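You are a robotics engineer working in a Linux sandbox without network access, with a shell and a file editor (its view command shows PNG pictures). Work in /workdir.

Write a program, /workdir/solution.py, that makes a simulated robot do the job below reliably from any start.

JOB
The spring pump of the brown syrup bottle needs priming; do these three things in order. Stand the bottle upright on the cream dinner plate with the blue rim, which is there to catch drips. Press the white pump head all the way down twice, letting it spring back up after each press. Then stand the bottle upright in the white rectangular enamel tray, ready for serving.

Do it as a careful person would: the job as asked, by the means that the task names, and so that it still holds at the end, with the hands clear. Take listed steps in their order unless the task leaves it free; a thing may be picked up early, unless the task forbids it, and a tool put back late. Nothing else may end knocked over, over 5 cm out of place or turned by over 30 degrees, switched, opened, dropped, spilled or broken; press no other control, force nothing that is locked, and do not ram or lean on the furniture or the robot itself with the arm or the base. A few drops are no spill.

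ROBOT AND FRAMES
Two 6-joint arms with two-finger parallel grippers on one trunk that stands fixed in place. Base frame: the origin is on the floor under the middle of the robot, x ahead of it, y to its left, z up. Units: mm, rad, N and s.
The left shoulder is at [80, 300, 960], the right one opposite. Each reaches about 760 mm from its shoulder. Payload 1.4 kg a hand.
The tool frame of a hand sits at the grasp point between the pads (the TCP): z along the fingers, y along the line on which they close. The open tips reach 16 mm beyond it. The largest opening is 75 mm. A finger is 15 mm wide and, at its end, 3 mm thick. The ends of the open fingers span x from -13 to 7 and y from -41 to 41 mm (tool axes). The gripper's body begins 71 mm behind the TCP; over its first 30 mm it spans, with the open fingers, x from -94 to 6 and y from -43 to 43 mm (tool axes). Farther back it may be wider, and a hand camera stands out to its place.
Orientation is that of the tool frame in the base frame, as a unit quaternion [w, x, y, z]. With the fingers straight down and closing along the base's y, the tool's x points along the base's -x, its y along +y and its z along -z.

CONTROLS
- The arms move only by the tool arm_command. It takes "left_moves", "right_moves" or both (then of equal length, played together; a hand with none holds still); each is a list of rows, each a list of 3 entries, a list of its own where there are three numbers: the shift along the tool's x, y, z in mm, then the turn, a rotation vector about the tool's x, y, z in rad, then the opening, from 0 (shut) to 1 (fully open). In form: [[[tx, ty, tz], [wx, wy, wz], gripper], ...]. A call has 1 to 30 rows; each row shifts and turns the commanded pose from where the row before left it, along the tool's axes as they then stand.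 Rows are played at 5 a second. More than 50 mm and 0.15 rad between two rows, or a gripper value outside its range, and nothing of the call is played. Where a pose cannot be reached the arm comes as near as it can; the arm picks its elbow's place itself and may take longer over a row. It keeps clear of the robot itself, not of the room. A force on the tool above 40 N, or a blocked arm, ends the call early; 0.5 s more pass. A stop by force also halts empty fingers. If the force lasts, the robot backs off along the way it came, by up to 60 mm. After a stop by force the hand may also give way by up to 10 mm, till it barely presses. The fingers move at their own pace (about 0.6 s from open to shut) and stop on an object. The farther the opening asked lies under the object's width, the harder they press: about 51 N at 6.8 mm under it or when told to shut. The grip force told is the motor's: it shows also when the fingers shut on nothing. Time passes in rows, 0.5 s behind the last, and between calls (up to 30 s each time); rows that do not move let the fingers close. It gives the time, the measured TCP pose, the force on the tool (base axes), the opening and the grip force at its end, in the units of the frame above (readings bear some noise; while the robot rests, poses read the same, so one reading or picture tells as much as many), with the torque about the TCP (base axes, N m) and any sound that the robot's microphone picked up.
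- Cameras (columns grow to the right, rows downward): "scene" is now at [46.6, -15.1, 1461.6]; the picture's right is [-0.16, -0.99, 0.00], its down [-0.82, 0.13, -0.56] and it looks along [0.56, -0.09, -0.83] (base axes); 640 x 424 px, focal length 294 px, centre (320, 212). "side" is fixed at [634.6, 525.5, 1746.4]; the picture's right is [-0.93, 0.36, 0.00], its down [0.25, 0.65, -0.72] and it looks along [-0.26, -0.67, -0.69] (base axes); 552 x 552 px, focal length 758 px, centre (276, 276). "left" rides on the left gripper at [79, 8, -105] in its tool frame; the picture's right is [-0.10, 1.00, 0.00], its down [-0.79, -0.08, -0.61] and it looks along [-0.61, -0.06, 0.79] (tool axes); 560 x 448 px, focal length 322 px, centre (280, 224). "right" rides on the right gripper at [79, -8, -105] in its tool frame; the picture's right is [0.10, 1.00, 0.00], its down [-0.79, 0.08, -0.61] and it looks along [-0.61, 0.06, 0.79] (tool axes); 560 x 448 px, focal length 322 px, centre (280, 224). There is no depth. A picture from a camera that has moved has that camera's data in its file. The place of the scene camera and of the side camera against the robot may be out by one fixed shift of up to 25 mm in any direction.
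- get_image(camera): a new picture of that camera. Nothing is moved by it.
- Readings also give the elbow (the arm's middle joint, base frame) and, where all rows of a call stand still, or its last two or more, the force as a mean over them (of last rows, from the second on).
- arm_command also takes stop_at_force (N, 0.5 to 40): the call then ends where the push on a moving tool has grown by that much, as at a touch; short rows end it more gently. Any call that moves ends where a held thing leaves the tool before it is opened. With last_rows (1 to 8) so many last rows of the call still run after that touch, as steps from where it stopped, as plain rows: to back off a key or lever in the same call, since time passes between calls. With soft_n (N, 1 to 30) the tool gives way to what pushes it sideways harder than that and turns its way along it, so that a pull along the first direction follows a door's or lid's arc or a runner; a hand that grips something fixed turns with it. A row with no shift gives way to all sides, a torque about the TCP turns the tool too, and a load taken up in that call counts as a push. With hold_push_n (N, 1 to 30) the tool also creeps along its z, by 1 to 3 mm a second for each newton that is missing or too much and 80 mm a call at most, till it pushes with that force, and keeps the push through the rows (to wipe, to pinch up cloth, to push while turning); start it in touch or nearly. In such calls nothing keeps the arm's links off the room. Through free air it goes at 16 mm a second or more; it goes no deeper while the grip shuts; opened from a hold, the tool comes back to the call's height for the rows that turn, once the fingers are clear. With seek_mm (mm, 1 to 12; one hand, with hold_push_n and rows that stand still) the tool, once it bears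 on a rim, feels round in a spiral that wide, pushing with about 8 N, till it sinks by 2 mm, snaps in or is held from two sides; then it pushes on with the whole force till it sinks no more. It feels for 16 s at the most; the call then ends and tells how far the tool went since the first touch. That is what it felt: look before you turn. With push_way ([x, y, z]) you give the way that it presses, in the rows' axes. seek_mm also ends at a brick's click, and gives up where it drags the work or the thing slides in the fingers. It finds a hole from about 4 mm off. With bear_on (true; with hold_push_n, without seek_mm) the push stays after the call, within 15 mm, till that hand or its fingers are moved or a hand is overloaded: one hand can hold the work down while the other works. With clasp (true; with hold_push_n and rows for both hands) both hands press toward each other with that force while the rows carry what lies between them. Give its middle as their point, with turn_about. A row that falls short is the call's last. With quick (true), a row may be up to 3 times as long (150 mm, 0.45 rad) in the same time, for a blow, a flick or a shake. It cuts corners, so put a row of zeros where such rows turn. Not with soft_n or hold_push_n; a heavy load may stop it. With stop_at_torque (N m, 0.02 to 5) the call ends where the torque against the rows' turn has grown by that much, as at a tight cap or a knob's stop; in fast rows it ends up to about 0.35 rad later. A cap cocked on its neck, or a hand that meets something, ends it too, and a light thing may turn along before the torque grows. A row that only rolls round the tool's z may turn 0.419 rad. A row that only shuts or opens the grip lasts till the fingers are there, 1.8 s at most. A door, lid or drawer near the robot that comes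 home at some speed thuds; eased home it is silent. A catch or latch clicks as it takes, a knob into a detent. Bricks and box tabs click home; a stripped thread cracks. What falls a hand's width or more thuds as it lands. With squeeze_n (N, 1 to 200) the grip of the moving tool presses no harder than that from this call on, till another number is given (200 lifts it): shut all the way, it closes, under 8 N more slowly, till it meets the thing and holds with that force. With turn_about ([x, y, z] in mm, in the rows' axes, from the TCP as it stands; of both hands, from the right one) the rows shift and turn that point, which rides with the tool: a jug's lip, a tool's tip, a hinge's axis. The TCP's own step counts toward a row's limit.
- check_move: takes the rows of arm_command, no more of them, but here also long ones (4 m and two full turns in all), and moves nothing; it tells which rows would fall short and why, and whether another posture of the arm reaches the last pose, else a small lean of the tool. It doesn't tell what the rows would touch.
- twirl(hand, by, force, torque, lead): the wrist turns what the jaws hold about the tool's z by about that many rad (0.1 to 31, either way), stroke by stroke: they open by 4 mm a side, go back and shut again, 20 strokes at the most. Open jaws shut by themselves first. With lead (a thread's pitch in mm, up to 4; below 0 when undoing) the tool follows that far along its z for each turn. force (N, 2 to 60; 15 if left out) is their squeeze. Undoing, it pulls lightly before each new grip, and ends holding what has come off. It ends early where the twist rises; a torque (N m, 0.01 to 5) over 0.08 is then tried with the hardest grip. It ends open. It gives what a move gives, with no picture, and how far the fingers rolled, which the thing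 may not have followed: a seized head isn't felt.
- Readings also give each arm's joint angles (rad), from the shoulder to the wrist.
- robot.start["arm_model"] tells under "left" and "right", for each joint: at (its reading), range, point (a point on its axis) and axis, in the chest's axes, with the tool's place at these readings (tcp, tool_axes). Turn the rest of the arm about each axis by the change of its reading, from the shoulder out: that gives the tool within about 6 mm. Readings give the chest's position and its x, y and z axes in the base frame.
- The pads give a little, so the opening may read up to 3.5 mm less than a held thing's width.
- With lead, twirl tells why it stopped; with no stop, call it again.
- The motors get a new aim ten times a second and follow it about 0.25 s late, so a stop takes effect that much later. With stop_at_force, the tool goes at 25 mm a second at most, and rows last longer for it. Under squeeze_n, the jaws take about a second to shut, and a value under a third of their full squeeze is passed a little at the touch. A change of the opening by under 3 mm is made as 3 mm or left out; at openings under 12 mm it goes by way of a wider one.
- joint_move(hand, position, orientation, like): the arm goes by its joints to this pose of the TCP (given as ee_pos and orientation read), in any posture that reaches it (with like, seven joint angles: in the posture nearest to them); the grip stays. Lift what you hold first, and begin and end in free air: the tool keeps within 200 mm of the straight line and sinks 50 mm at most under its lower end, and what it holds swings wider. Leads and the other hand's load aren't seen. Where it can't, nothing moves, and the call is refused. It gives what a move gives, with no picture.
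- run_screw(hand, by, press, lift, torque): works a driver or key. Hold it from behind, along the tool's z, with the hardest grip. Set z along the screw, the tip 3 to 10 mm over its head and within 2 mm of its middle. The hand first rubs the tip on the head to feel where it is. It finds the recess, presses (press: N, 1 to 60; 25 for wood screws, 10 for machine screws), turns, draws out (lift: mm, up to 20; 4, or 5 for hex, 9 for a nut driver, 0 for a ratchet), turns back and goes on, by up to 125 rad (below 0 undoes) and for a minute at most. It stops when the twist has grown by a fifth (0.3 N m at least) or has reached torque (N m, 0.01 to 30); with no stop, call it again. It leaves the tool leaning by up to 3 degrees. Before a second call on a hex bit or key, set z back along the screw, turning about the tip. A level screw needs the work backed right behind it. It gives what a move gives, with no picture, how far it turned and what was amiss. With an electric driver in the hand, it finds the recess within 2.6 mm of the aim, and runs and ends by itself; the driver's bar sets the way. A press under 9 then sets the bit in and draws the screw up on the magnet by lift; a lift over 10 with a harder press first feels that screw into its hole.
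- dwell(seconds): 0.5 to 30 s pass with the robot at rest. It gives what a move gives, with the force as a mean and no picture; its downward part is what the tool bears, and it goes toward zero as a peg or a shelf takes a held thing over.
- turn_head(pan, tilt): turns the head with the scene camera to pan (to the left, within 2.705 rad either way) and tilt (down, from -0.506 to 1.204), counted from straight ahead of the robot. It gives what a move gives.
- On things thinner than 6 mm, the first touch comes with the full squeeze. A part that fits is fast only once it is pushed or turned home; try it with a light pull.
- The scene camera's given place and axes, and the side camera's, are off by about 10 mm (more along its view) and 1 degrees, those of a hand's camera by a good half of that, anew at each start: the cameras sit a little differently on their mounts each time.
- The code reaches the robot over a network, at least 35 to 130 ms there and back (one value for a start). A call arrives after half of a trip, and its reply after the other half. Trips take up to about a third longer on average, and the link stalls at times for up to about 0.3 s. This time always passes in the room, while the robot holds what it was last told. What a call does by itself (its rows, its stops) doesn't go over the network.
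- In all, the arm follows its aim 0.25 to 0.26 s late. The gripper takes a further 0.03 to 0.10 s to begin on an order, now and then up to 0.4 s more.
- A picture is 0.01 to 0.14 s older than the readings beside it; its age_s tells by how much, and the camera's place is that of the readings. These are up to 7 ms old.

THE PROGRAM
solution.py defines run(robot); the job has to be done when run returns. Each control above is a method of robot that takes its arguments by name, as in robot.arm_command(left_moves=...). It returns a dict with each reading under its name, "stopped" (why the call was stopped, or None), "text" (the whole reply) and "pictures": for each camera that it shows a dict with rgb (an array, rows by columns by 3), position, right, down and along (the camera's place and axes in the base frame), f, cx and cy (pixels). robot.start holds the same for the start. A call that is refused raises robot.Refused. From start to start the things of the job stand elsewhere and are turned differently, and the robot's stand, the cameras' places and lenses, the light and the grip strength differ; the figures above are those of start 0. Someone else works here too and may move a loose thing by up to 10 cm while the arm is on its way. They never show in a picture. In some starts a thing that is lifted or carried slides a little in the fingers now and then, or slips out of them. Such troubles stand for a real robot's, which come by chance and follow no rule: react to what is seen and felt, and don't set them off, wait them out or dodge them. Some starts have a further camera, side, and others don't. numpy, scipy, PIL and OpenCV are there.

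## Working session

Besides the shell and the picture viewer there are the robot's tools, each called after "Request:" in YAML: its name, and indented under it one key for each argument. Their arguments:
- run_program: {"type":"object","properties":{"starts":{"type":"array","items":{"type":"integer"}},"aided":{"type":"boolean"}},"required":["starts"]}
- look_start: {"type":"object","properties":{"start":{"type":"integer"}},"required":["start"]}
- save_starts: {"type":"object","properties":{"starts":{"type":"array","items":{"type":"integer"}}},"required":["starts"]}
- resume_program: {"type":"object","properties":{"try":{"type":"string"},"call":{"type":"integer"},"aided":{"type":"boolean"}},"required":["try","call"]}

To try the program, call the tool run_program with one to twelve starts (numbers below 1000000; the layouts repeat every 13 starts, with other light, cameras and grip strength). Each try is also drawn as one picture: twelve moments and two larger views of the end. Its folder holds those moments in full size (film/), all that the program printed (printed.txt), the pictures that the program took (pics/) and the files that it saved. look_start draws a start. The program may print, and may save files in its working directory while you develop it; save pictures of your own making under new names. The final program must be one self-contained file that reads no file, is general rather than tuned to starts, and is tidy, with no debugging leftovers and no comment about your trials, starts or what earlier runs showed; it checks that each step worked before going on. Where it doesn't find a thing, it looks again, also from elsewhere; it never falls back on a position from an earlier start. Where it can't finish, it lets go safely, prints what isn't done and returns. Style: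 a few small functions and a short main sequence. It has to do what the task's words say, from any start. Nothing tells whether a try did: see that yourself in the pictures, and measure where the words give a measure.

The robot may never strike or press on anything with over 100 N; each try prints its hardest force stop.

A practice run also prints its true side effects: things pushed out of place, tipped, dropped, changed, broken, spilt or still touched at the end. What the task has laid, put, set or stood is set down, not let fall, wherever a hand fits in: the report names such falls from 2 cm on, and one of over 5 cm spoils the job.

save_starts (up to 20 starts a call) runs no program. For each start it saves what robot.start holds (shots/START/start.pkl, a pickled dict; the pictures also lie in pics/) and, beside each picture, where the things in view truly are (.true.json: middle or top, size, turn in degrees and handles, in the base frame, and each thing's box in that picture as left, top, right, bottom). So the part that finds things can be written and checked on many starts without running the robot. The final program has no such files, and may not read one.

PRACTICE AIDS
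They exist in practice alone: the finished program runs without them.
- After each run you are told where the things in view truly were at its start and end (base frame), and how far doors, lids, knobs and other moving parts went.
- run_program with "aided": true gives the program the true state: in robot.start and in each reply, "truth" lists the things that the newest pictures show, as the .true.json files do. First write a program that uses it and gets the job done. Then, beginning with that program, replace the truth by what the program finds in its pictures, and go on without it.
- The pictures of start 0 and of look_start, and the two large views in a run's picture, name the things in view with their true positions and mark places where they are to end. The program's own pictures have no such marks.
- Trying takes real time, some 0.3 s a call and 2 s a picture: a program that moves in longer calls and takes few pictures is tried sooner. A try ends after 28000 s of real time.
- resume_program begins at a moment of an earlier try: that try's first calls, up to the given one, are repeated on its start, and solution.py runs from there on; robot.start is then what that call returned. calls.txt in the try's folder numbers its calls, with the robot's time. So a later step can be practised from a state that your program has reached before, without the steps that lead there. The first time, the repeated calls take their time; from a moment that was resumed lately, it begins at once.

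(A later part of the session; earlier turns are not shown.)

View /workdir/runs/014_start4/film.png

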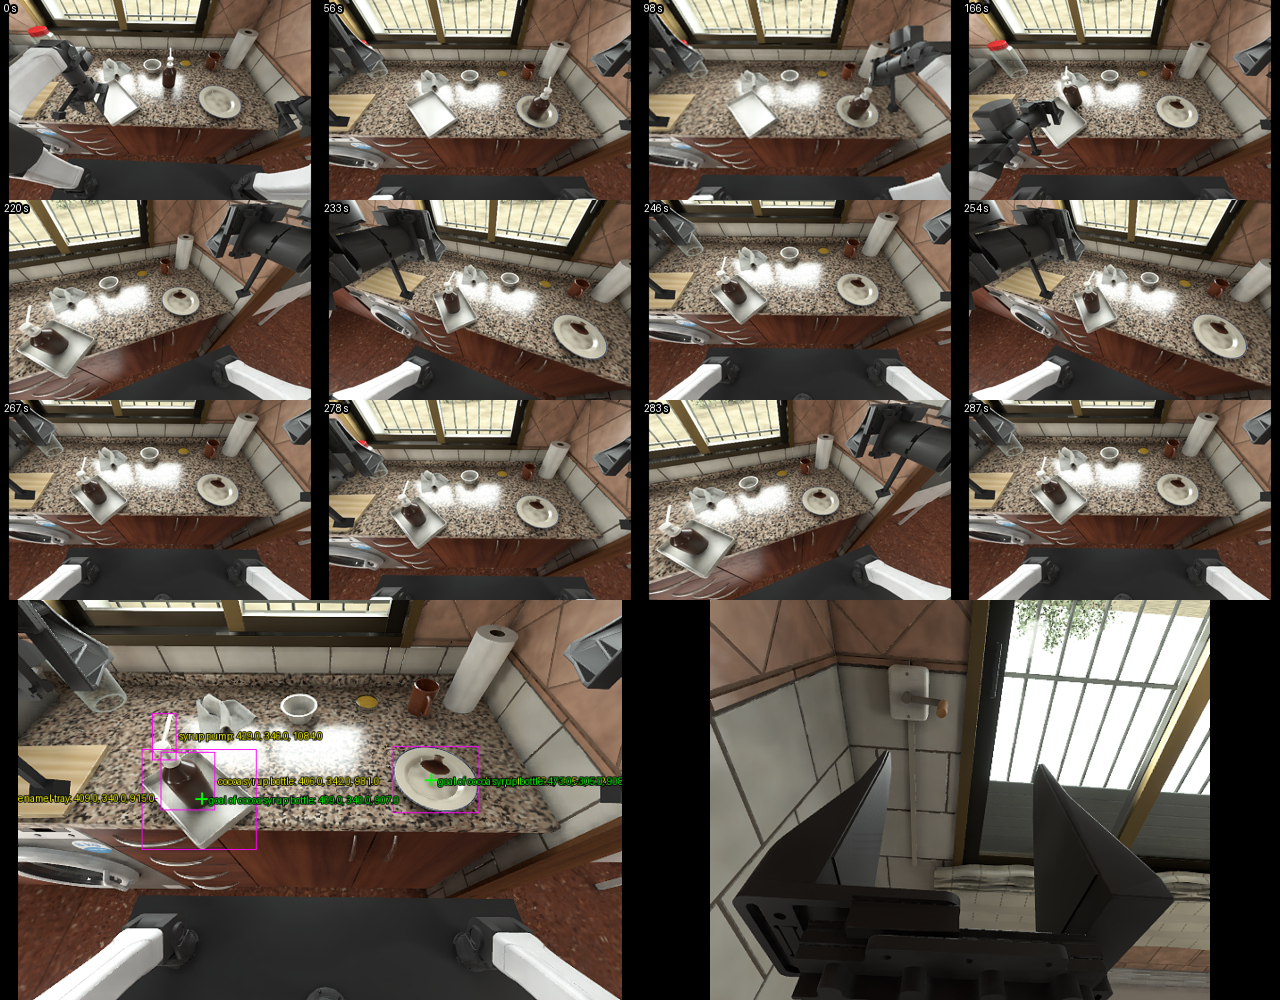

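```bash
cd /workdir; cut -c1-190 runs/014_start4/log.txt | head -130
```

```text
    1 l t 1.2 p [ 330.  300. 1310.] az 0 pi 10 err [-0.3 -0.6  6.1] load 0.0 w 75.1   | true [608.0, -24.0, 977.0] tilt 0 yaw 89.0 pump -0.0
    2 r t 2.4 p [ 330. -300. 1310.] az 0 pi 10 err [ 1.1 -0.5  1.8] load 0.0 w 75.1   | true [608.0, -24.0, 977.0] tilt 0 yaw 89.0 pump -0.0
  bottle [615. -40. 900.] score 3.47 sup 0.85 lean [-0.4 -0.1]
  dish plate [ 465.2 -322.3] k 1.002 yaw 0 sup 0.86 q 1.70
  dish tray [457.9 277. ] k 0.999 yaw 43 sup 0.83 q 1.61
SURVEY 4 foot [612.3 -41.4 900. ] spout 0 plate [ 465.2 -322.3  905. ] tray [457.9 277.  907. ] rel plate [147.1 280.8] rel tray [ 154.3 -318.4]
   true rel plate [135. 281.] rel tray [ 149. -309.] | true [608.0, -24.0, 977.0] tilt 0 yaw 89.0 pump -0.0
  plan cost 1.8 right [14. 25. -5.] [ 452.2 -311.4  905. ] 282 relays
    6 r t 6.3 p [ 440.1 -121.7 1147. ] az 25 pi 20 err [ 1.6  0.5 -7.9] load 0.0 w 75.1   | true [608.0, -24.0, 977.0] tilt 0 yaw 89.0 pump -0.0
    8 r t 7.3 p [ 440.1 -121.7 1102. ] az 25 pi 20 err [ 1.4  0.4 -0.5] load 0.0 w 75.1   | true [608.0, -24.0, 977.0] tilt 0 yaw 89.0 pump -0.0
    9 r t 8.2 p [ 440.1 -121.7 1057. ] az 25 pi 20 err [0.1 0.4 1.7] load 0.0 w 75.1   | true [608.0, -24.0, 977.0] tilt 0 yaw 89.0 pump -0.0
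  mount [-3.9 -3.1 -6.4] sup 0.74
  sight 10 [201.4  20.6 -21.6] jump [11.8 20.3 -1.7] lean [-1.6 -2.5] sunk -0.0 sup 0.74 (first 0.48) | true [608.0, -24.0, 977.0] tilt 0 yaw 89.0 pump -0.0
  held [ 0.  -2.5  0. ] score 2.19
  offset [ 1.7 23.9 -9.9]
    12 r t 10.5 p [ 468.8 -102.6 1051.6] az 25 pi 19 err [-2.7 -1.8 -2.7] load 0.0 w 75.1   | true [608.0, -24.0, 977.0] tilt 0 yaw 89.0 pump -0.0
    13 r t 11.7 p [ 497.5  -83.6 1046.2] az 25 pi 17 err [-3.2 -2.5 -3. ] load 0.0 w 75.1   | true [608.0, -24.0, 977.0] tilt 0 yaw 89.0 pump -0.0
    14 r t 12.5 p [ 526.2  -64.5 1040.8] az 25 pi 16 err [-3.2 -2.9 -3.5] load 0.0 w 75.1   | true [608.0, -24.0, 977.0] tilt 0 yaw 89.0 pump -0.0
    15 r t 13.4 p [ 555.   -45.4 1035.4] az 25 pi 14 err [-2.3 -3.1 -0.5] load 0.0 w 75.1   | true [608.0, -24.0, 977.0] tilt 0 yaw 89.0 pump -0.0
  mount [-4.1 -2.6 -5.6] sup 0.71
  sight 16 [72.8  0.7  9.4] jump [ 3.4 -1.7  8.7] lean [-0.1 -1. ] sunk -0.0 sup 0.66 (first 0.66) | true [608.0, -24.0, 977.0] tilt 0 yaw 89.0 pump -0.0
    17 r t 14.6 p [ 576.5  -35.  1040.1] az 25 pi 14 err [-1.9 -1.9  1.8] load 0.0 w 75.1   | true [608.0, -24.0, 977.0] tilt 0 yaw 89.0 pump -0.0
    18 r t 15.5 p [ 598.   -24.5 1044.8] az 25 pi 14 err [-1.2 -1.2  3.8] load 0.0 w 75.1   | true [608.0, -24.0, 977.0] tilt 0 yaw 89.0 pump -0.0
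  mount [-4.1 -2.8 -5.4] sup 0.71
  sight 19 [20.8 -3.7 -1.8] jump [-3.1 -2.7  2.8] lean [-0.4 -0.1] sunk -0.0 sup 0.67 (first 0.67) | true [608.0, -24.0, 977.0] tilt 0 yaw 89.0 pump -0.0
    20 r t 16.8 p [ 618.4  -19.1 1043. ] az 25 pi 14 err [-2.5  0.2  3.5] load 0.0 w 75.1   | true [608.0, -24.0, 977.0] tilt 0 yaw 89.0 pump -0.0
  sight 21 [ 3.6 -5.1  3.1] jump [ 2.3 -3.2  3.7] lean [-1.3 -1.4] sunk -0.0 sup 0.60 (first 0.60) | true [608.0, -24.0, 977.0] tilt 0 yaw 89.0 pump -0.0
    22 r t 17.7 p [ 623.8  -22.2 1046.1] az 25 pi 14 err [-2.7  0.4  4.2] load 0.0 w 75.1   | true [608.0, -24.0, 977.0] tilt 0 yaw 89.0 pump -0.0
  sight 23 [-1.8  0.1 -0.7] jump [-2.2  0.3  0.2] lean [-1.2 -0.6] sunk -0.0 sup 0.61 (first 0.61) | true [608.0, -24.0, 977.0] tilt 0 yaw 89.0 pump -0.0
    24 r t 19.4 p [ 623.8  -22.2 1046.1] az 25 pi 14 err [-1.4  0.7  4.4] load 0.0 w 33.9   | true [608.0, -24.0, 977.0] tilt 0 yaw 89.0 pump -0.0
    25 r t 20.2 p [ 623.8  -22.2 1064.5] az 25 pi 14 err [ -3.7   0.4 -13.7] load -0.3 w 33.9   | true [606.0, -25.0, 977.0] tilt 0 yaw 89.0 pump -0.0
    26 r t 21.0 p [ 623.8  -22.2 1064.8] az 25 pi 14 err [ -3.   -0.2 -13.2] load 0.6 w 33.9   | true [606.0, -25.0, 977.0] tilt 0 yaw 89.0 pump -0.0
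    27 r t 21.8 p [ 623.8  -22.2 1065.6] az 25 pi 14 err [ -2.7  -0.4 -13.7] load 1.6 w 33.9   | true [606.0, -25.0, 977.0] tilt 0 yaw 89.0 pump -0.0
    28 r t 22.6 p [ 623.8  -22.2 1065.9] az 25 pi 14 err [ -3.   -0.4 -13.2] load 2.5 w 33.9   | true [606.0, -25.0, 977.0] tilt 0 yaw 89.0 pump -0.0
    29 r t 23.4 p [ 623.8  -22.2 1066.7] az 25 pi 14 err [ -2.9  -0.8 -13.5] load 3.4 w 33.9   | true [606.0, -25.0, 977.0] tilt 0 yaw 89.0 pump -0.0
    30 r t 24.2 p [ 623.8  -22.2 1067.2] az 25 pi 14 err [ -3.   -0.5 -13.5] load 4.4 w 33.9   | true [606.0, -25.0, 977.0] tilt 0 yaw 89.0 pump -0.0
    31 r t 25.0 p [ 623.8  -22.2 1067.7] az 25 pi 14 err [ -2.    0.1 -12. ] load 5.3 w 33.9   | true [607.0, -25.0, 979.0] tilt 0 yaw 89.0 pump -0.0
    32 r t 25.8 p [ 623.8  -22.2 1069.7] az 25 pi 14 err [ 0.9  0.2 -4.3] load 6.1 w 33.9   | true [612.0, -23.0, 988.0] tilt 2 yaw 89.0 pump -0.0
    33 r t 26.6 p [ 623.8  -22.2 1079.4] az 25 pi 14 err [ 3.2  2.1 -0.7] load 6.4 w 33.9   | true [616.0, -21.0, 1001.0] tilt 3 yaw 89.0 pump -0.0
    34 r t 27.5 p [ 623.8  -22.2 1092.7] az 25 pi 14 err [ 3.8  2.7 -2.4] load 6.5 w 33.9   | true [617.0, -20.0, 1012.0] tilt 3 yaw 89.0 pump -0.0
    35 r t 28.3 p [ 623.8  -22.2 1104.3] az 25 pi 14 err [ 5.4  3.  -0.2] load 6.6 w 33.3   | true [618.0, -19.0, 1026.0] tilt 4 yaw 93.0 pump -0.0
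    36 r t 29.1 p [ 609.2  -46.7 1105.5] az 22 pi 14 err [5.4 5.1 3.1] load 6.7 w 33.3   | true [603.0, -41.0, 1031.0] tilt 4 yaw 91.0 pump -0.0
    37 r t 30.0 p [ 594.7  -71.2 1105.5] az 20 pi 14 err [5.3 4.5 1.3] load 6.5 w 33.3   | true [588.0, -67.0, 1029.0] tilt 3 yaw 88.0 pump -0.0
    38 r t 30.9 p [ 580.1  -95.8 1105.5] az 17 pi 14 err [5.7 4.2 2.9] load 6.5 w 33.3   | true [574.0, -91.0, 1032.0] tilt 3 yaw 85.0 pump -0.0
    39 r t 31.7 p [ 565.6 -120.3 1105.5] az 14 pi 14 err [5.1 3.3 0.5] load 6.4 w 33.3   | true [558.0, -116.0, 1030.0] tilt 3 yaw 83.0 pump -0.0
    40 r t 32.6 p [ 551.  -144.9 1105.5] az 11 pi 14 err [5.1 3.4 2.5] load 6.4 w 33.3   | true [544.0, -140.0, 1032.0] tilt 3 yaw 80.0 pump -0.0
    41 r t 33.4 p [ 536.5 -169.4 1105.5] az 9 pi 14 err [5.8 2.6 4. ] load 6.3 w 33.3   | true [530.0, -165.0, 1034.0] tilt 4 yaw 77.0 pump -0.0
    42 r t 34.2 p [ 521.9 -193.9 1105.5] az 6 pi 14 err [5.7 2.7 3.8] load 6.1 w 33.3   | true [516.0, -189.0, 1034.0] tilt 4 yaw 74.0 pump -0.0
    43 r t 35.1 p [ 507.4 -218.5 1105.5] az 3 pi 14 err [5.6 2.  3.1] load 6.0 w 33.3   | true [502.0, -214.0, 1034.0] tilt 4 yaw 71.0 pump -0.0
    44 r t 35.9 p [ 492.8 -243.  1105.5] az 0 pi 14 err [5.5 1.4 3.8] load 5.8 w 33.3   | true [487.0, -239.0, 1035.0] tilt 4 yaw 69.0 pump -0.0
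    45 r t 36.7 p [ 478.2 -267.5 1105.5] az -2 pi 14 err [5.5 1.2 3. ] load 5.7 w 33.3   | true [473.0, -265.0, 1034.0] tilt 4 yaw 65.0 pump -0.0
    46 r t 37.6 p [ 463.7 -292.1 1105.5] az -5 pi 14 err [4.4 0.2 1.4] load 5.5 w 33.3   | true [456.0, -289.0, 1032.0] tilt 3 yaw 63.0 pump -0.0
  hover spot [ 452.2 -311.4  905. ]
  held [2.5 0.  0. ] score 1.80
    48 r t 38.6 p [ 463.7 -292.1 1092.9] az -5 pi 14 err [ 1.3 -0.2 -4. ] load 5.4 w 33.3   | true [451.0, -290.0, 1015.0] tilt 2 yaw 63.0 pump -0.0
    49 r t 39.5 p [ 463.7 -292.1 1074.9] az -5 pi 14 err [1.  0.1 4.6] load 5.8 w 33.3   | true [452.0, -289.0, 1005.0] tilt 3 yaw 63.0 pump -0.0
    50 r t 40.3 p [ 463.7 -292.1 1065.5] az -5 pi 14 err [-0.3  0.1  0.3] load 5.4 w 33.3   | true [451.0, -290.0, 992.0] tilt 2 yaw 63.0 pump -0.0
    51 r t 41.1 p [ 463.7 -292.1 1051.8] az -5 pi 14 err [ 1.5 -0.   6.1] load 5.3 w 33.3   | true [454.0, -289.0, 984.0] tilt 3 yaw 63.0 pump -0.0
    52 r t 41.9 p [ 463.7 -292.1 1043.9] az -5 pi 14 err [ 2.3  0.1 13.8] load 4.8 w 33.3   | true [454.0, -289.0, 984.0] tilt 3 yaw 63.0 pump -0.0
    53 r t 42.7 p [ 463.7 -292.1 1043.7] az -5 pi 14 err [ 2.2 -0.2 13.5] load 3.6 w 33.3   | true [454.0, -289.0, 984.0] tilt 3 yaw 63.0 pump -0.0
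    54 r t 43.5 p [ 463.7 -292.1 1043.2] az -5 pi 14 err [ 2.   0.3 13.5] load 2.4 w 33.3   | true [454.0, -289.0, 984.0] tilt 3 yaw 63.0 pump -0.0
    55 r t 44.3 p [ 463.7 -292.1 1042.7] az -5 pi 14 err [ 2.  -0.  13.3] load 1.2 w 33.3   | true [454.0, -289.0, 984.0] tilt 3 yaw 63.0 pump -0.0
    56 r t 45.1 p [ 463.7 -292.1 1042. ] az -5 pi 14 err [ 2.1 -0.2 13.5] load 0.0 w 33.3   | true [454.0, -289.0, 984.0] tilt 3 yaw 63.0 pump -0.0
    57 r t 45.9 p [ 463.7 -292.1 1055.5] az -5 pi 14 err [ 1.5 -0.2 -0.4] load 0.0 w 33.3   | true [452.0, -289.0, 983.0] tilt 2 yaw 63.0 pump -0.0
  down spot [ 452.2 -311.4  905. ]
  held [-2.5  0.   0. ] score 1.56
    59 r t 46.9 p [ 463.7 -292.1 1055.1] az -5 pi 14 err [ 1.5 -0.2 -0.1] load 0.0 w 33.3   | true [452.0, -289.0, 983.0] tilt 2 yaw 63.0 pump -0.0
    60 r t 48.3 p [ 463.7 -292.1 1055.1] az -5 pi 14 err [ 0.1  0.3 -3.2] load 0.0 w 56.3   | true [454.0, -289.0, 982.0] tilt 0 yaw 63.0 pump -0.0
    61 r t 49.7 p [ 463.7 -292.1 1055.1] az -5 pi 14 err [ 0.3  0.5 -2.7] load 0.0 w 75.1   | true [454.0, -289.0, 982.0] tilt 0 yaw 63.0 pump -0.0
    62 r t 50.6 p [ 423.8 -288.6 1059.1] az -5 pi 14 err [ 2.8 -0.2  5. ] load 0.0 w 75.1   | true [454.0, -289.0, 982.0] tilt 0 yaw 63.0 pump -0.0
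    63 r t 51.5 p [ 384.  -285.1 1063.1] az -5 pi 14 err [ 2.1 -0.1  5.7] load 0.0 w 75.1   | true [454.0, -289.0, 982.0] tilt 0 yaw 63.0 pump -0.0
    64 r t 52.4 p [ 344.1 -281.6 1067.1] az -5 pi 14 err [1.9 0.8 6. ] load 0.0 w 75.1   | true [454.0, -289.0, 982.0] tilt 0 yaw 63.0 pump -0.0
    65 r t 53.3 p [ 344.1 -281.6 1112.1] az -5 pi 14 err [-0.   0.  -1.9] load 0.0 w 75.1   | true [454.0, -289.0, 982.0] tilt 0 yaw 63.0 pump -0.0
    66 r t 54.2 p [ 344.1 -281.6 1157.1] az -5 pi 14 err [ 0.2  0.2 -2.2] load 0.0 w 75.1   | true [454.0, -289.0, 982.0] tilt 0 yaw 63.0 pump -0.0
    67 r t 55.5 p [ 330. -300. 1310.] az 0 pi 10 err [ 1.2  0.  -2.1] load 0.0 w 75.1   | true [454.0, -289.0, 982.0] tilt 0 yaw 63.0 pump -0.0
  bottle [ 455. -312.  900.] score 3.02 sup 0.74 lean [0.3 0.7]
  dish plate [ 464.6 -322.2] k 1.000 yaw -0 sup 0.84 q 1.37
  dish tray [457.8 277. ] k 0.999 yaw 43 sup 0.83 q 1.62
SURVEY 68 foot [ 451.3 -310.1  905. ] spout -26 plate [ 464.6 -322.2  905. ] tray [457.8 277.  907. ] rel plate [-13.3  12.1] rel tray [  -6.5 -587.1]
   true rel plate [-19.  16.] rel tray [  -5. -574.] | true [454.0, -289.0, 982.0] tilt 0 yaw 63.0 pump -0.0
  press plan cost 0.3 right [53.  0.]
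    69 r t 57.3 p [ 263.  -286.2 1142.1] az 0 pi 53 err [1.2 0.3 2.4] load 0.0 w 75.1   | true [454.0, -289.0, 982.0] tilt 0 yaw 63.0 pump -0.0
    70 r t 58.2 p [ 263.  -286.2 1097.1] az 0 pi 53 err [-0.8  0.6  1.9] load 0.0 w 75.1   | true [454.0, -289.0, 982.0] tilt 0 yaw 63.0 pump -0.0
    71 r t 59.2 p [ 263.  -286.2 1052.1] az 0 pi 53 err [-0.8  0.8  2.1] load 0.0 w 75.1   | true [454.0, -289.0, 982.0] tilt 0 yaw 63.0 pump -0.0
  sight 72 [188.    5.1 -19.5] jump [-3.4  5.2 -5.2] lean [ 0.1 -0.6] sunk -0.0 sup 0.71 (first 0.71) | true [454.0, -289.0, 982.0] tilt 0 yaw 63.0 pump -0.0
  held [0. 0. 0.] score 1.90
  offset [ -1.   29.8 -17.3]
    74 r t 62.0 p [ 263.  -286.2 1052.1] az 0 pi 53 err [-0.8  0.7  1.9] load 0.0 w 0.0   | true [454.0, -289.0, 982.0] tilt 0 yaw 63.0 pump -0.0
    75 r t 62.9 p [ 295.5 -284.9 1063.7] az 0 pi 53 err [-3.3 -0.2 -3.6] load 0.0 w 0.0   | true [454.0, -289.0, 982.0] tilt 0 yaw 63.0 pump -0.0
    76 r t 63.8 p [ 328.1 -283.6 1075.4] az 0 pi 53 err [-3.4 -0.5 -3.1] load 0.0 w 0.0   | true [454.0, -289.0, 982.0] tilt 0 yaw 63.0 pump -0.0
    77 r t 64.6 p [ 360.6 -282.3 1087. ] az 0 pi 53 err [-3.   0.  -2.3] load 0.0 w 0.0   | true [454.0, -289.0, 982.0] tilt 0 yaw 63.0 pump -0.0
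    78 r t 65.5 p [ 393.2 -281.1 1098.7] az 0 pi 53 err [-1.2  0.9 -1.5] load 0.0 w 0.0   | true [454.0, -289.0, 982.0] tilt 0 yaw 63.0 pump -0.0
  sight 79 [ 61.2  -6.9 -52. ] jump [ 2.7 -6.9 11.4] lean [ 0.2 -0.4] sunk -0.0 sup 0.64 (first 0.48) | true [454.0, -289.0, 982.0] tilt 0 yaw 63.0 pump -0.0
    80 r t 66.9 p [ 422.4 -284.5 1105.7] az 0 pi 53 err [-0.4  0.7 -0.3] load 0.0 w 0.0   | true [454.0, -289.0, 982.0] tilt 0 yaw 63.0 pump -0.0
    81 r t 67.8 p [ 451.5 -288.  1112.8] az 0 pi 53 err [-0.5  0.7 -0.2] load 0.0 w 0.0   | true [454.0, -289.0, 982.0] tilt 0 yaw 63.0 pump -0.0
  sight 82 [  0.5  -2.3 -59.2] jump [-3.8 -2.4  8.2] lean [0.4 1.4] sunk -0.0 sup 0.55 (first 0.55) | true [454.0, -289.0, 982.0] tilt 0 yaw 63.0 pump -0.0
    83 r t 68.8 p [ 449.2 -290.3 1119.7] az 0 pi 53 err [-0.3  0.4  0.7] load 0.0 w 0.0   | true [454.0, -289.0, 982.0] tilt 0 yaw 63.0 pump -0.0
  sight 84 [  8.4   0.7 -70.1] jump [-0.2 -0.  -3.4] lean [-0.1  4.5] sunk -0.0 sup 0.61 (first 0.61) | true [454.0, -289.0, 982.0] tilt 0 yaw 63.0 pump -0.0
    85 r t 69.7 p [ 454.7 -289.6 1115.7] az 0 pi 53 err [-2.9 -0.2  0.4] load 0.0 w 0.0   | true [454.0, -289.0, 982.0] tilt 0 yaw 63.0 pump -0.0
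  sight 86 [  5.4   0.6 -65.7] jump [-5.6 -0.6  0.3] lean [-0.3  4.2] sunk 0.0 sup 0.61 (first 0.61) | true [454.0, -289.0, 982.0] tilt 0 yaw 63.0 pump -0.0
    87 r t 70.7 p [ 454.7 -289.6 1098.1] az 0 pi 53 err [ 2.8  0.5 10.8] load -0.1 w 0.0   | true [453.0, -289.0, 982.0] tilt 0 yaw 63.0 pump -0.0
    88 r t 71.5 p [ 454.7 -289.6 1090.9] az 0 pi 53 err [ 2.6  0.2 16.4] load -2.1 w 0.0   | true [453.0, -289.0, 982.0] tilt 0 yaw 63.0 pump 0.7
    89 r t 72.3 p [ 454.7 -289.6 1089.3] az 0 pi 53 err [ 2.3  0.5 14.4] load -5.1 w 0.0   | true [453.0, -289.0, 982.0] tilt 0 yaw 63.0 pump 3.3
  sight 90 [  1.   -0.2 -55.8] jump [-0.7  0.5 -1.9] lean [-0.2  6.5] sunk 2.9 sup 0.66 (first 0.66) | true [453.0, -289.0, 982.0] tilt 0 yaw 63.0 pump 3.3
    91 r t 73.3 p [ 454.7 -289.6 1085.7] az 0 pi 53 err [ 2.   1.2 14.3] load -7.7 w 0.0   | true [453.0, -289.0, 982.0] tilt 0 yaw 63.0 pump 6.7
  sight 92 [  0.8  -0.5 -52.1] jump [-0.7  0.3 -0.4] lean [0.3 7.3] sunk 6.6 sup 0.70 (first 0.70) | true [453.0, -289.0, 982.0] tilt 0 yaw 63.0 pump 6.7
    93 r t 74.3 p [ 454.7 -289.6 1082. ] az 0 pi 53 err [ 0.9  0.6 13.2] load -10.3 w 0.0   | true [453.0, -289.0, 982.0] tilt 0 yaw 63.0 pump 10.2
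  sight 94 [  0.5  -0.6 -48.6] jump [-1.5 -0.3 -1.2] lean [0.4 7.7] sunk 10.1 sup 0.70 (first 0.70) | true [453.0, -289.0, 982.0] tilt 0 yaw 63.0 pump 10.3
    95 r t 75.2 p [ 454.7 -289.6 1077.2] az 0 pi 53 err [ 0.4  0.6 14.3] load -12.7 w 0.0   | true [453.0, -289.0, 982.0] tilt 0 yaw 63.0 pump 13.1
  sight 96 [  1.5  -0.6 -46.9] jump [ 1.1 -0.1 -1.9] lean [0.5 7.1] sunk 11.7 sup 0.64 (first 0.64) | true [453.0, -289.0, 982.0] tilt 0 yaw 63.0 pump 13.1
    97 r t 76.2 p [ 454.7 -289.6 1073.5] az 0 pi 53 err [-0.5  0.9 11.1] load -15.3 w 0.0   | true [453.0, -289.0, 982.0] tilt 0 yaw 63.0 pump 15.5
  sight 98 [  0.8  -0.1 -44.3] jump [-0.8 -0.1 -4.2] lean [-0.4  7.2] sunk 14.2 sup 0.60 (first 0.60) | true [453.0, -289.0, 982.0] tilt 0 yaw 63.0 pump 15.5
    99 r t 77.1 p [ 454.7 -289.6 1066.6] az 0 pi 53 err [ 2.3  0.2 14.5] load -17.3 w 0.0   | true [453.0, -289.0, 982.0] tilt 0 yaw 63.0 pump 16.0
  sight 100 [ -4.3  -0.2 -41.5] jump [-1.6 -1.1 -0.1] lean [-1.1  7.1] sunk 16.0 sup 0.63 (first 0.63) | true [453.0, -289.0, 982.0] tilt 0 yaw 63.0 pump 16.0
    101 r t 78.1 p [ 454.7 -289.6 1063.1] az 0 pi 53 err [ 2.9  0.7 17.1] load -19.9 w 0.0   | true [453.0, -289.0, 982.0] tilt 0 yaw 63.0 pump 16.0
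  sight 102 [ -4.3  -0.6 -41.8] jump [-0.4  0.8 -1.1] lean [-0.4  7.7] sunk 15.8 sup 0.64 (first 0.64) | true [453.0, -289.0, 982.0] tilt 0 yaw 63.0 pump 16.0
    103 r t 79.0 p [ 454.7 -289.6 1080.2] az 0 pi 53 err [4.3 0.4 9.4] load -14.9 w 0.0   | true [453.0, -289.0, 982.0] tilt 0 yaw 63.0 pump 13.9
    104 r t 79.9 p [ 454.7 -289.6 1089.6] az 0 pi 53 err [4.  0.9 7.9] load -9.9 w 0.0   | true [453.0, -289.0, 982.0] tilt 0 yaw 63.0 pump 7.8
    105 r t 80.7 p [ 454.7 -289.6 1097.5] az 0 pi 53 err [5.4 1.5 9.5] load -5.0 w 0.0   | true [453.0, -289.0, 982.0] tilt 0 yaw 63.0 pump 0.4
    106 r t 81.6 p [ 454.7 -289.6 1107. ] az 0 pi 53 err [2.  0.3 2.2] load 0.0 w 0.0   | true [453.0, -289.0, 982.0] tilt 0 yaw 63.0 pump -0.0
    107 r t 82.4 p [ 454.7 -289.6 1115.7] az 0 pi 53 err [-0.5  0.6  0.1] load 0.0 w 0.0   | true [453.0, -289.0, 982.0] tilt 0 yaw 63.0 pump -0.0
  sight 108 [  4.7   0.2 -68.4] jump [ 1.2 -0.1 -2.6] lean [-0.2  4.4] sunk -1.8 sup 0.63 (first 0.63) | true [453.0, -289.0, 982.0] tilt 0 yaw 63.0 pump -0.0
    109 r t 83.3 p [ 456.6 -289.5 1113.3] az 0 pi 53 err [-1.9 -0.2  1.2] load 0.0 w 0.0   | true [453.0, -289.0, 982.0] tilt 0 yaw 63.0 pump -0.0
  sight 110 [  2.3   0.  -64.3] jump [-7.7 -0.6  3.3] lean [0.1 4.6] sunk -0.0 sup 0.60 (first 0.60) | true [453.0, -289.0, 982.0] tilt 0 yaw 63.0 pump -0.0
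    111 r t 84.3 p [ 456.6 -289.5 1096.5] az 0 pi 53 err [ 3.3  0.2 12.3] load -0.2 w 0.0   | true [453.0, -289.0, 982.0] tilt 0 yaw 63.0 pump -0.0
    112 r t 85.1 p [ 456.6 -289.5 1090.8] az 0 pi 53 err [ 2.6  0.9 16.8] load -2.5 w 0.0   | true [453.0, -289.0, 982.0] tilt 0 yaw 63.0 pump 0.2
    113 r t 85.9 p [ 456.6 -289.5 1089.6] az 0 pi 53 err [ 2.2  1.1 13.8] load -5.5 w 0.0   | true [453.0, -289.0, 982.0] tilt 0 yaw 63.0 pump 3.9
  sight 114 [ -2.2  -0.8 -55.3] jump [-1.  -0.1 -1.7] lean [0.1 6. ] sunk 3.4 sup 0.66 (first 0.53) | true [453.0, -289.0, 982.0] tilt 0 yaw 63.0 pump 3.9
    115 r t 87.3 p [ 456.6 -289.5 1085.4] az 0 pi 53 err [ 2.1  0.6 13. ] load -8.0 w 0.0   | true [453.0, -289.0, 982.0] tilt 0 yaw 63.0 pump 8.0
  sight 116 [ -2.7  -0.9 -50.8] jump [-1.2 -0.2 -0.2] lean [0.3 7.1] sunk 7.7 sup 0.66 (first 0.66) | true [453.0, -289.0, 982.0] tilt 0 yaw 63.0 pump 7.9
```

```bash
cd /workdir; cut -c1-175 runs/014_start4/log.txt | sed -n '130,400p' | grep -v "dish plate" | sed 's/ load/ L/; s/  | true/ |/; s/pump.*//' | awk 'NR>18' | awk '!/^    [0-9]+ [rl] t/ || NR%3==0 || ($1>=186 && $1<=215)' | head -120
```

```text
    136 r t 101.5 p [ 456.6 -289.5 1113.5] az 0 pi 53 err [-0.4  0.5  0.3] L 0.0 w 75.1  | [453.0, -289.0, 982.0] tilt 0 yaw 63.0 
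    139 r t 104.1 p [ 336.6 -289.5 1125.5] az 0 pi 53 err [2.6 0.6 2. ] L 0.0 w 75.1  | [453.0, -289.0, 982.0] tilt 0 yaw 63.0 
  bottle [ 455. -316.  900.] score 2.96 sup 0.72 lean [-0.1  0.9]
  dish tray [457.8 276.9] k 0.999 yaw 43 sup 0.83 q 1.62
SURVEY 142 foot [ 451.3 -313.2  905. ] spout -26 plate [ 464.6 -322.2  905. ] tray [457.8 276.9 907. ] rel plate [-13.3   9. ] rel tray [  -6.5 -590.1]
   true rel plate [-20.  16.] rel tray [  -6. -574.] | true [453.0, -289.0, 982.0] tilt 0 yaw 63.0 
  plan cost 2.3 right [ 0. 10. 55.] [443.1 263.4 907. ] 245 relays
    144 r t 109.3 p [ 263.1 -316.4 1089.7] az 10 pi 20 err [-0.5 -0.   1.5] L 0.0 w 75.1  | [453.0, -289.0, 982.0] tilt 0 yaw 63.0 
  sight 146 [209.6  -1.5  -5.7] jump [18.1 -1.   7.2] lean [ 3.1 -0.1] sunk -0.0 sup 0.69 (first 0.69) | true [453.0, -289.0, 982.0] tilt 0 yaw 63.0 
  held [0.  2.5 0. ] score 1.84
  offset [ 17.8  32.4 -10.7]
    149 r t 113.2 p [ 334.5 -304.6 1041.9] az 10 pi 10 err [-0.6 -0.1  2.6] L 0.0 w 75.1  | [453.0, -289.0, 982.0] tilt 0 yaw 63.0 
  sight 152 [59.3 -4.   7.5] jump [-6.3 -5.3  8.8] lean [-2.  -1.9] sunk -0.0 sup 0.68 (first 0.39) | true [453.0, -289.0, 982.0] tilt 0 yaw 63.0 
  sight 154 [23.6 -1.2  8.4] jump [-4.3 -0.7  1.3] lean [-0.2  1.2] sunk 0.0 sup 0.66 (first 0.66) | true [453.0, -289.0, 982.0] tilt 0 yaw 63.0 
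    155 r t 117.5 p [ 463.7 -287.8 1054.9] az 10 pi 0 err [-2.8 -0.6 -4. ] L 0.0 w 75.1  | [453.0, -289.0, 982.0] tilt 0 yaw 63.0 
  sight 156 [0.3 0.6 0.4] jump [-1.2 -0.2  1. ] lean [0.1 0.6] sunk -0.0 sup 0.58 (first 0.58) | true [453.0, -289.0, 982.0] tilt 0 yaw 63.0 
    158 r t 120.0 p [ 463.7 -287.8 1065.4] az 10 pi 0 err [ -0.7  -0.2 -13. ] L 0.3 w 34.5  | [453.0, -289.0, 983.0] tilt 1 yaw 63.0 
    161 r t 122.4 p [ 463.7 -287.8 1067.6] az 10 pi 0 err [ -1.   -0.6 -13.5] L 3.6 w 34.5  | [452.0, -289.0, 983.0] tilt 1 yaw 63.0 
    164 r t 124.8 p [ 463.7 -287.8 1073.3] az 10 pi 0 err [ 0.2 -0.9  1.4] L 6.6 w 34.5  | [457.0, -290.0, 1002.0] tilt 1 yaw 62.0 
    167 r t 127.2 p [ 463.3 -259.  1101.4] az 12 pi 0 err [-0.2  1.4 -5. ] L 6.2 w 31.3  | [490.0, -278.0, 998.0] tilt 23 yaw 67.0 
    170 r t 129.8 p [ 462.1 -172.5 1101.4] az 19 pi 0 err [-2.  -0.7  5.6] L 6.5 w 31.3  | [491.0, -189.0, 1009.0] tilt 24 yaw 73.0 
    173 r t 132.3 p [ 460.9  -86.  1101.4] az 26 pi 0 err [-3.   0.2 -1.2] L 6.6 w 31.3  | [487.0, -97.0, 1000.0] tilt 22 yaw 80.0 
    176 r t 134.8 p [ 459.6    0.4 1101.4] az 32 pi 0 err [-2.7 -1.   2.2] L 6.6 w 31.3  | [488.0, -7.0, 1003.0] tilt 22 yaw 87.0 
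    179 r t 137.3 p [ 458.4   86.9 1101.4] az 39 pi 0 err [-1.4 -1.8  2.9] L 6.3 w 31.3  | [489.0, 82.0, 1003.0] tilt 23 yaw 93.0 
    182 r t 139.9 p [ 457.2  173.4 1101.4] az 46 pi 0 err [ 1.  -4.9  1.6] L 6.1 w 31.3  | [491.0, 168.0, 1000.0] tilt 22 yaw 99.0 
    185 r t 142.5 p [ 456.   259.9 1101.4] az 53 pi 0 err [ 19.9 -18.2   4.7] L 5.8 w 31.3  | [513.0, 239.0, 1002.0] tilt 24 yaw 102.0 
    186 r t 143.4 p [ 455.6  288.7 1101.4] az 55 pi 0 err [ 20.3 -17.8   4. ] L 5.6 w 31.3  | [514.0, 270.0, 1001.0] tilt 24 yaw 104.0 
  hover spot [443.1 263.4 907. ]
  held [117.5  37.5   0. ] score 0.99
    188 r t 144.4 p [ 455.6  288.7 1091.4] az 55 pi 0 err [ 14.2 -11.4   9.8] L 5.4 w 31.3  | [506.0, 278.0, 996.0] tilt 23 yaw 106.0 
    189 r t 145.2 p [ 455.6  288.7 1087.2] az 55 pi 0 err [ 13.9 -11.    2.6] L 4.8 w 31.3  | [504.0, 277.0, 985.0] tilt 22 yaw 106.0 
    190 r t 146.0 p [ 455.6  288.7 1075.8] az 55 pi 0 err [ 13.3 -10.4  12.8] L 4.6 w 31.3  | [505.0, 280.0, 985.0] tilt 23 yaw 106.0 
    191 r t 146.8 p [ 455.6  288.7 1074.6] az 55 pi 0 err [ 12.9 -10.1  13.4] L 3.9 w 31.3  | [505.0, 280.0, 985.0] tilt 23 yaw 106.0 
    192 r t 147.6 p [ 455.6  288.7 1074. ] az 55 pi 0 err [11.9 -9.7 13.3] L 3.1 w 31.3  | [505.0, 280.0, 985.0] tilt 24 yaw 106.0 
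    193 r t 148.4 p [ 455.6  288.7 1073.3] az 55 pi 0 err [11.8 -9.7 13.6] L 2.3 w 31.3  | [505.0, 280.0, 985.0] tilt 24 yaw 106.0 
    194 r t 149.2 p [ 455.6  288.7 1072.9] az 55 pi 0 err [11.7 -9.5 13.4] L 1.5 w 31.3  | [505.0, 280.0, 985.0] tilt 24 yaw 106.0 
    195 r t 150.0 p [ 455.6  288.7 1072.3] az 55 pi 0 err [11.5 -9.5 13.3] L 0.7 w 31.3  | [505.0, 280.0, 985.0] tilt 24 yaw 106.0 
    196 r t 150.8 p [ 455.6  288.7 1085.6] az 55 pi 0 err [11.1 -9.   0.1] L 0.0 w 31.3  | [504.0, 281.0, 985.0] tilt 24 yaw 106.0 
  down spot [443.1 263.4 907. ]
  held [130.   62.5   0. ] score 1.06
    198 r t 151.8 p [ 455.6  288.7 1085.7] az 55 pi 0 err [11.1 -9.   0. ] L 0.0 w 31.3  | [504.0, 281.0, 985.0] tilt 24 yaw 106.0 
    199 r t 153.2 p [ 455.6  288.7 1085.7] az 55 pi 0 err [ 6.3 -5.2  0.3] L 0.0 w 56.3  | [508.0, 282.0, 985.0] tilt 21 yaw 106.0 
    200 r t 154.6 p [ 455.6  288.7 1085.7] az 55 pi 0 err [ 5.4 -4.7  0.3] L 0.0 w 75.1  | [513.0, 282.0, 984.0] tilt 18 yaw 105.0 
    201 r t 155.6 p [ 432.6  256.  1089.7] az 55 pi 0 err [ 5.8 -0.5 -8.5] L 0.0 w 75.1  | [537.0, 284.0, 977.0] tilt 0 yaw 105.0 
    202 r t 156.5 p [ 409.7  223.2 1093.7] az 55 pi 0 err [ 4.2  0.2 -5.6] L 0.0 w 75.1  | [537.0, 284.0, 977.0] tilt 0 yaw 105.0 
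    203 r t 157.4 p [ 386.7  190.4 1097.7] az 55 pi 0 err [ 3.7  0.7 -4.5] L 0.0 w 75.1  | [537.0, 284.0, 977.0] tilt 0 yaw 105.0 
    204 r t 158.3 p [ 386.7  190.4 1142.7] az 55 pi 0 err [  2.5   0.2 -10. ] L 0.0 w 75.1  | [537.0, 284.0, 977.0] tilt 0 yaw 105.0 
    205 r t 159.2 p [ 386.7  190.4 1187.7] az 55 pi 0 err [ 2.6  0.9 -8.8] L 0.0 w 75.1  | [537.0, 284.0, 977.0] tilt 0 yaw 105.0 
    206 r t 160.6 p [ 330. -300. 1310.] az 0 pi 10 err [ 0.7 -0.7  1.8] L 0.0 w 75.1  | [537.0, 284.0, 977.0] tilt 0 yaw 105.0 
  bottle [545. 276. 900.] score 3.30 sup 0.76 lean [0.  0.7]
  dish tray [406.5 333. ] k 0.998 yaw 48 sup 0.73 q 1.56
SURVEY 207 foot [539.5 274.8 900. ] spout 14 plate [ 465.2 -322.3  905. ] tray [406.5 333.  907. ] rel plate [ 74.3 597.1] rel tray [133.  -58.2]
   true rel plate [ 64. 589.] rel tray [128. -56.] | true [537.0, 284.0, 977.0] tilt 0 yaw 105.0 
  plan cost 1.6 left [ 14.  -5. -10.] [406.5 333.  907. ] 281 relays
    209 l t 163.2 p [ 350.2  291.4 1147. ] az -5 pi 20 err [-0.6 -0.7  2.8] L 0.0 w 75.1  | [537.0, 284.0, 977.0] tilt 0 yaw 105.0 
    211 l t 164.2 p [ 350.2  291.4 1102. ] az -5 pi 20 err [ 0.1 -0.8  1.8] L 0.0 w 75.1  | [537.0, 284.0, 977.0] tilt 0 yaw 105.0 
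    212 l t 165.1 p [ 350.2  291.4 1057. ] az -5 pi 20 err [-0.3 -0.7  1.8] L 0.0 w 75.1  | [537.0, 284.0, 977.0] tilt 0 yaw 105.0 
  mount [ 0.9 -0.6  2.9] sup 0.79
  sight 213 [189.1  13.1 -19.1] jump [ 0.2 12.8  8.2] lean [ 1.4 -4.5] sunk -0.0 sup 0.78 (first 0.48) | true [537.0, 284.0, 977.0] tilt 0 yaw 105.0 
  held [2.5 2.5 0. ] score 2.06
  offset [-0.1 12.5 -7.3]
    215 l t 167.4 p [ 381.4  291.9 1052.2] az -5 pi 19 err [-0.6  0.8  2.6] L 0.0 w 75.1  | [537.0, 284.0, 977.0] tilt 0 yaw 105.0 
    218 l t 170.1 p [ 474.9  293.6 1037.9] az -5 pi 14 err [-3.8  0.9 -4.2] L 0.0 w 75.1  | [537.0, 284.0, 977.0] tilt 0 yaw 105.0 
  mount [ 0.9 -0.5  2.8] sup 0.80
  sight 219 [67.9 -3.9 13. ] jump [-0.2 -2.8  7.3] lean [ 0.4 -0.3] sunk 0.0 sup 0.70 (first 0.47) | true [537.0, 284.0, 977.0] tilt 0 yaw 105.0 
    220 l t 171.7 p [ 496.1  289.8 1044.4] az -5 pi 14 err [-2.3  0.4 -2.1] L 0.0 w 75.1  | [537.0, 284.0, 977.0] tilt 0 yaw 105.0 
  mount [0.7 0.6 1.7] sup 0.79
  sight 222 [20.6 -0.3 -1.6] jump [-2.7 -0.2  2.1] lean [0.8 2.2] sunk 0.0 sup 0.66 (first 0.66) | true [537.0, 284.0, 977.0] tilt 0 yaw 105.0 
  sight 224 [ 2.4 -0.7  4.2] jump [ 2.3 -0.8  1.4] lean [-0.2  0.9] sunk 0.0 sup 0.65 (first 0.65) | true [537.0, 284.0, 977.0] tilt 0 yaw 105.0 
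    225 l t 174.7 p [ 540.1  283.  1053.5] az -5 pi 14 err [-1.8  1.2  0.3] L 0.0 w 75.1  | [537.0, 284.0, 977.0] tilt 0 yaw 105.0 
  sight 226 [-1.6 -0.2 -3. ] jump [0.1 0.4 0.9] lean [-0.1  1. ] sunk 0.0 sup 0.64 (first 0.64) | true [537.0, 284.0, 977.0] tilt 0 yaw 105.0 
    228 l t 177.3 p [ 540.1  283.  1067.8] az -5 pi 14 err [ -1.6   0.9 -13.4] L -0.0 w 34.8  | [537.0, 284.0, 977.0] tilt 0 yaw 105.0 
    231 l t 179.7 p [ 540.1  283.  1069.8] az -5 pi 14 err [ -1.5   0.6 -13.5] L 3.2 w 34.8  | [536.0, 284.0, 977.0] tilt 0 yaw 105.0 
    234 l t 182.2 p [ 540.1  283.  1071.7] az -5 pi 14 err [ 1.3  0.8 -7.7] L 6.4 w 34.8  | [540.0, 284.0, 983.0] tilt 1 yaw 105.0 
    237 l t 184.6 p [ 540.1  283.  1108.8] az -5 pi 14 err [ 5.3  0.7 -0.1] L 6.7 w 34.8  | [547.0, 284.0, 1028.0] tilt 3 yaw 105.0 
    240 l t 187.1 p [ 460.3  318.  1108.8] az -8 pi 14 err [5.6 0.2 4.8] L 5.9 w 34.8  | [466.0, 317.0, 1034.0] tilt 2 yaw 102.0 
  hover spot [406.5 333.  907. ]
  held [10.  5.  0.] score 1.82
    245 l t 190.7 p [ 407.1  341.3 1080.1] az -10 pi 14 err [1.3 0.7 0.4] L 5.6 w 34.8  | [407.0, 341.0, 1002.0] tilt 1 yaw 100.0 
    248 l t 193.1 p [ 407.1  341.3 1046.5] az -10 pi 14 err [ 1.9 -0.4 13.4] L 4.8 w 34.8  | [409.0, 342.0, 982.0] tilt 2 yaw 100.0 
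    251 l t 195.5 p [ 407.1  341.3 1044.9] az -10 pi 14 err [ 2.3 -0.4 13.5] L 0.7 w 34.8  | [409.0, 342.0, 982.0] tilt 2 yaw 100.0 
  down spot [406.5 333.  907. ]
  held [-2.5  0.   0. ] score 1.61
    256 l t 200.1 p [ 407.1  341.3 1057.8] az -10 pi 14 err [ 0.5 -0.5 -0.7] L 0.0 w 74.8  | [406.0, 342.0, 981.0] tilt 0 yaw 100.0 
    259 l t 202.8 p [ 288.9  362.1 1069.8] az -10 pi 14 err [ 0.2  0.6 -4.1] L 0.0 w 74.8  | [406.0, 342.0, 981.0] tilt 0 yaw 100.0 
    262 l t 205.9 p [ 330.  300. 1310.] az 0 pi 10 err [ 1.2  0.5 -0.8] L 0.0 w 74.8  | [406.0, 342.0, 981.0] tilt 0 yaw 100.0 
  bottle [415. 340. 900.] score 2.93 sup 0.72 lean [0.  0.5]
  dish tray [570.5 -18.5] k 1.023 yaw 132 sup 0.40 q 1.03
  bottle [410. 340. 900.] score 3.07 sup 0.71 lean [0.1 0.4]
  dish tray [605.1  12.3] k 1.015 yaw 95 sup 0.42 q 1.03
  bottle [415. 344. 900.] score 2.97 sup 0.66 lean [0.2 0.2]
  dish tray [580.8 -35.3] k 0.999 yaw 147 sup 0.42 q 1.02
  bottle [410. 336. 900.] score 2.96 sup 0.72 lean [0.  0.6]
  dish tray [569.  -16.6] k 1.034 yaw 132 sup 0.41 q 1.02
  bottle [415. 340. 900.] score 2.97 sup 0.73 lean [0.1 0.4]
  dish tray [569.1   4.1] k 1.001 yaw 99 sup 0.40 q 1.02
SETBACK the tray is not to be seen
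  bottle [415. 340. 900.] score 2.89 sup 0.71 lean [0.  0.6]
  dish tray [578.3 -28.5] k 1.019 yaw 153 sup 0.41 q 1.02
  bottle [410. 340. 900.] score 3.07 sup 0.70 lean [0.2 0.6]
  dish tray [568.8 -15.4] k 1.014 yaw 133 sup 0.42 q 1.03
  bottle [415. 344. 900.] score 3.10 sup 0.66 lean [ 0.3 -0. ]
  dish tray [580.1 -20.8] k 0.983 yaw 102 sup 0.43 q 1.03
  bottle [410. 336. 900.] score 3.03 sup 0.70 lean [0.2 0.2]
  dish tray [567.7 -18. ] k 1.027 yaw 132 sup 0.40 q 1.01
  bottle [415. 340. 900.] score 2.92 sup 0.74 lean [0.2 0.3]
  dish tray [540.6 -28.2] k 1.029 yaw 158 sup 0.40 q 1.01
SETBACK the tray is not to be seen
  bottle [415. 340. 900.] score 2.97 sup 0.71 lean [0.1 0.5]
  dish tray [568.  -18.9] k 1.023 yaw 130 sup 0.41 q 1.03
  bottle [410. 340. 900.] score 3.05 sup 0.69 lean [-0.   0.6]
  dish tray [579.3 -28. ] k 0.989 yaw 157 sup 0.42 q 1.02
  bottle [415. 344. 900.] score 3.12 sup 0.67 lean [ 0.4 -0. ]
  dish tray [580.1 -20.8] k 0.983 yaw 102 sup 0.43 q 1.03
  bottle [410. 336. 900.] score 3.00 sup 0.72 lean [0.  0.2]
  dish tray [568.8 -18.1] k 1.026 yaw 132 sup 0.41 q 1.02
  bottle [420. 344. 900.] score 2.84 sup 0.74 lean [0.3 0.4]
  dish tray [569.6   5.6] k 1.006 yaw 101 sup 0.36 q 0.98
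SETBACK the tray is not to be seen
  bottle [415. 340. 900.] score 2.88 sup 0.72 lean [0.  0.6]
```

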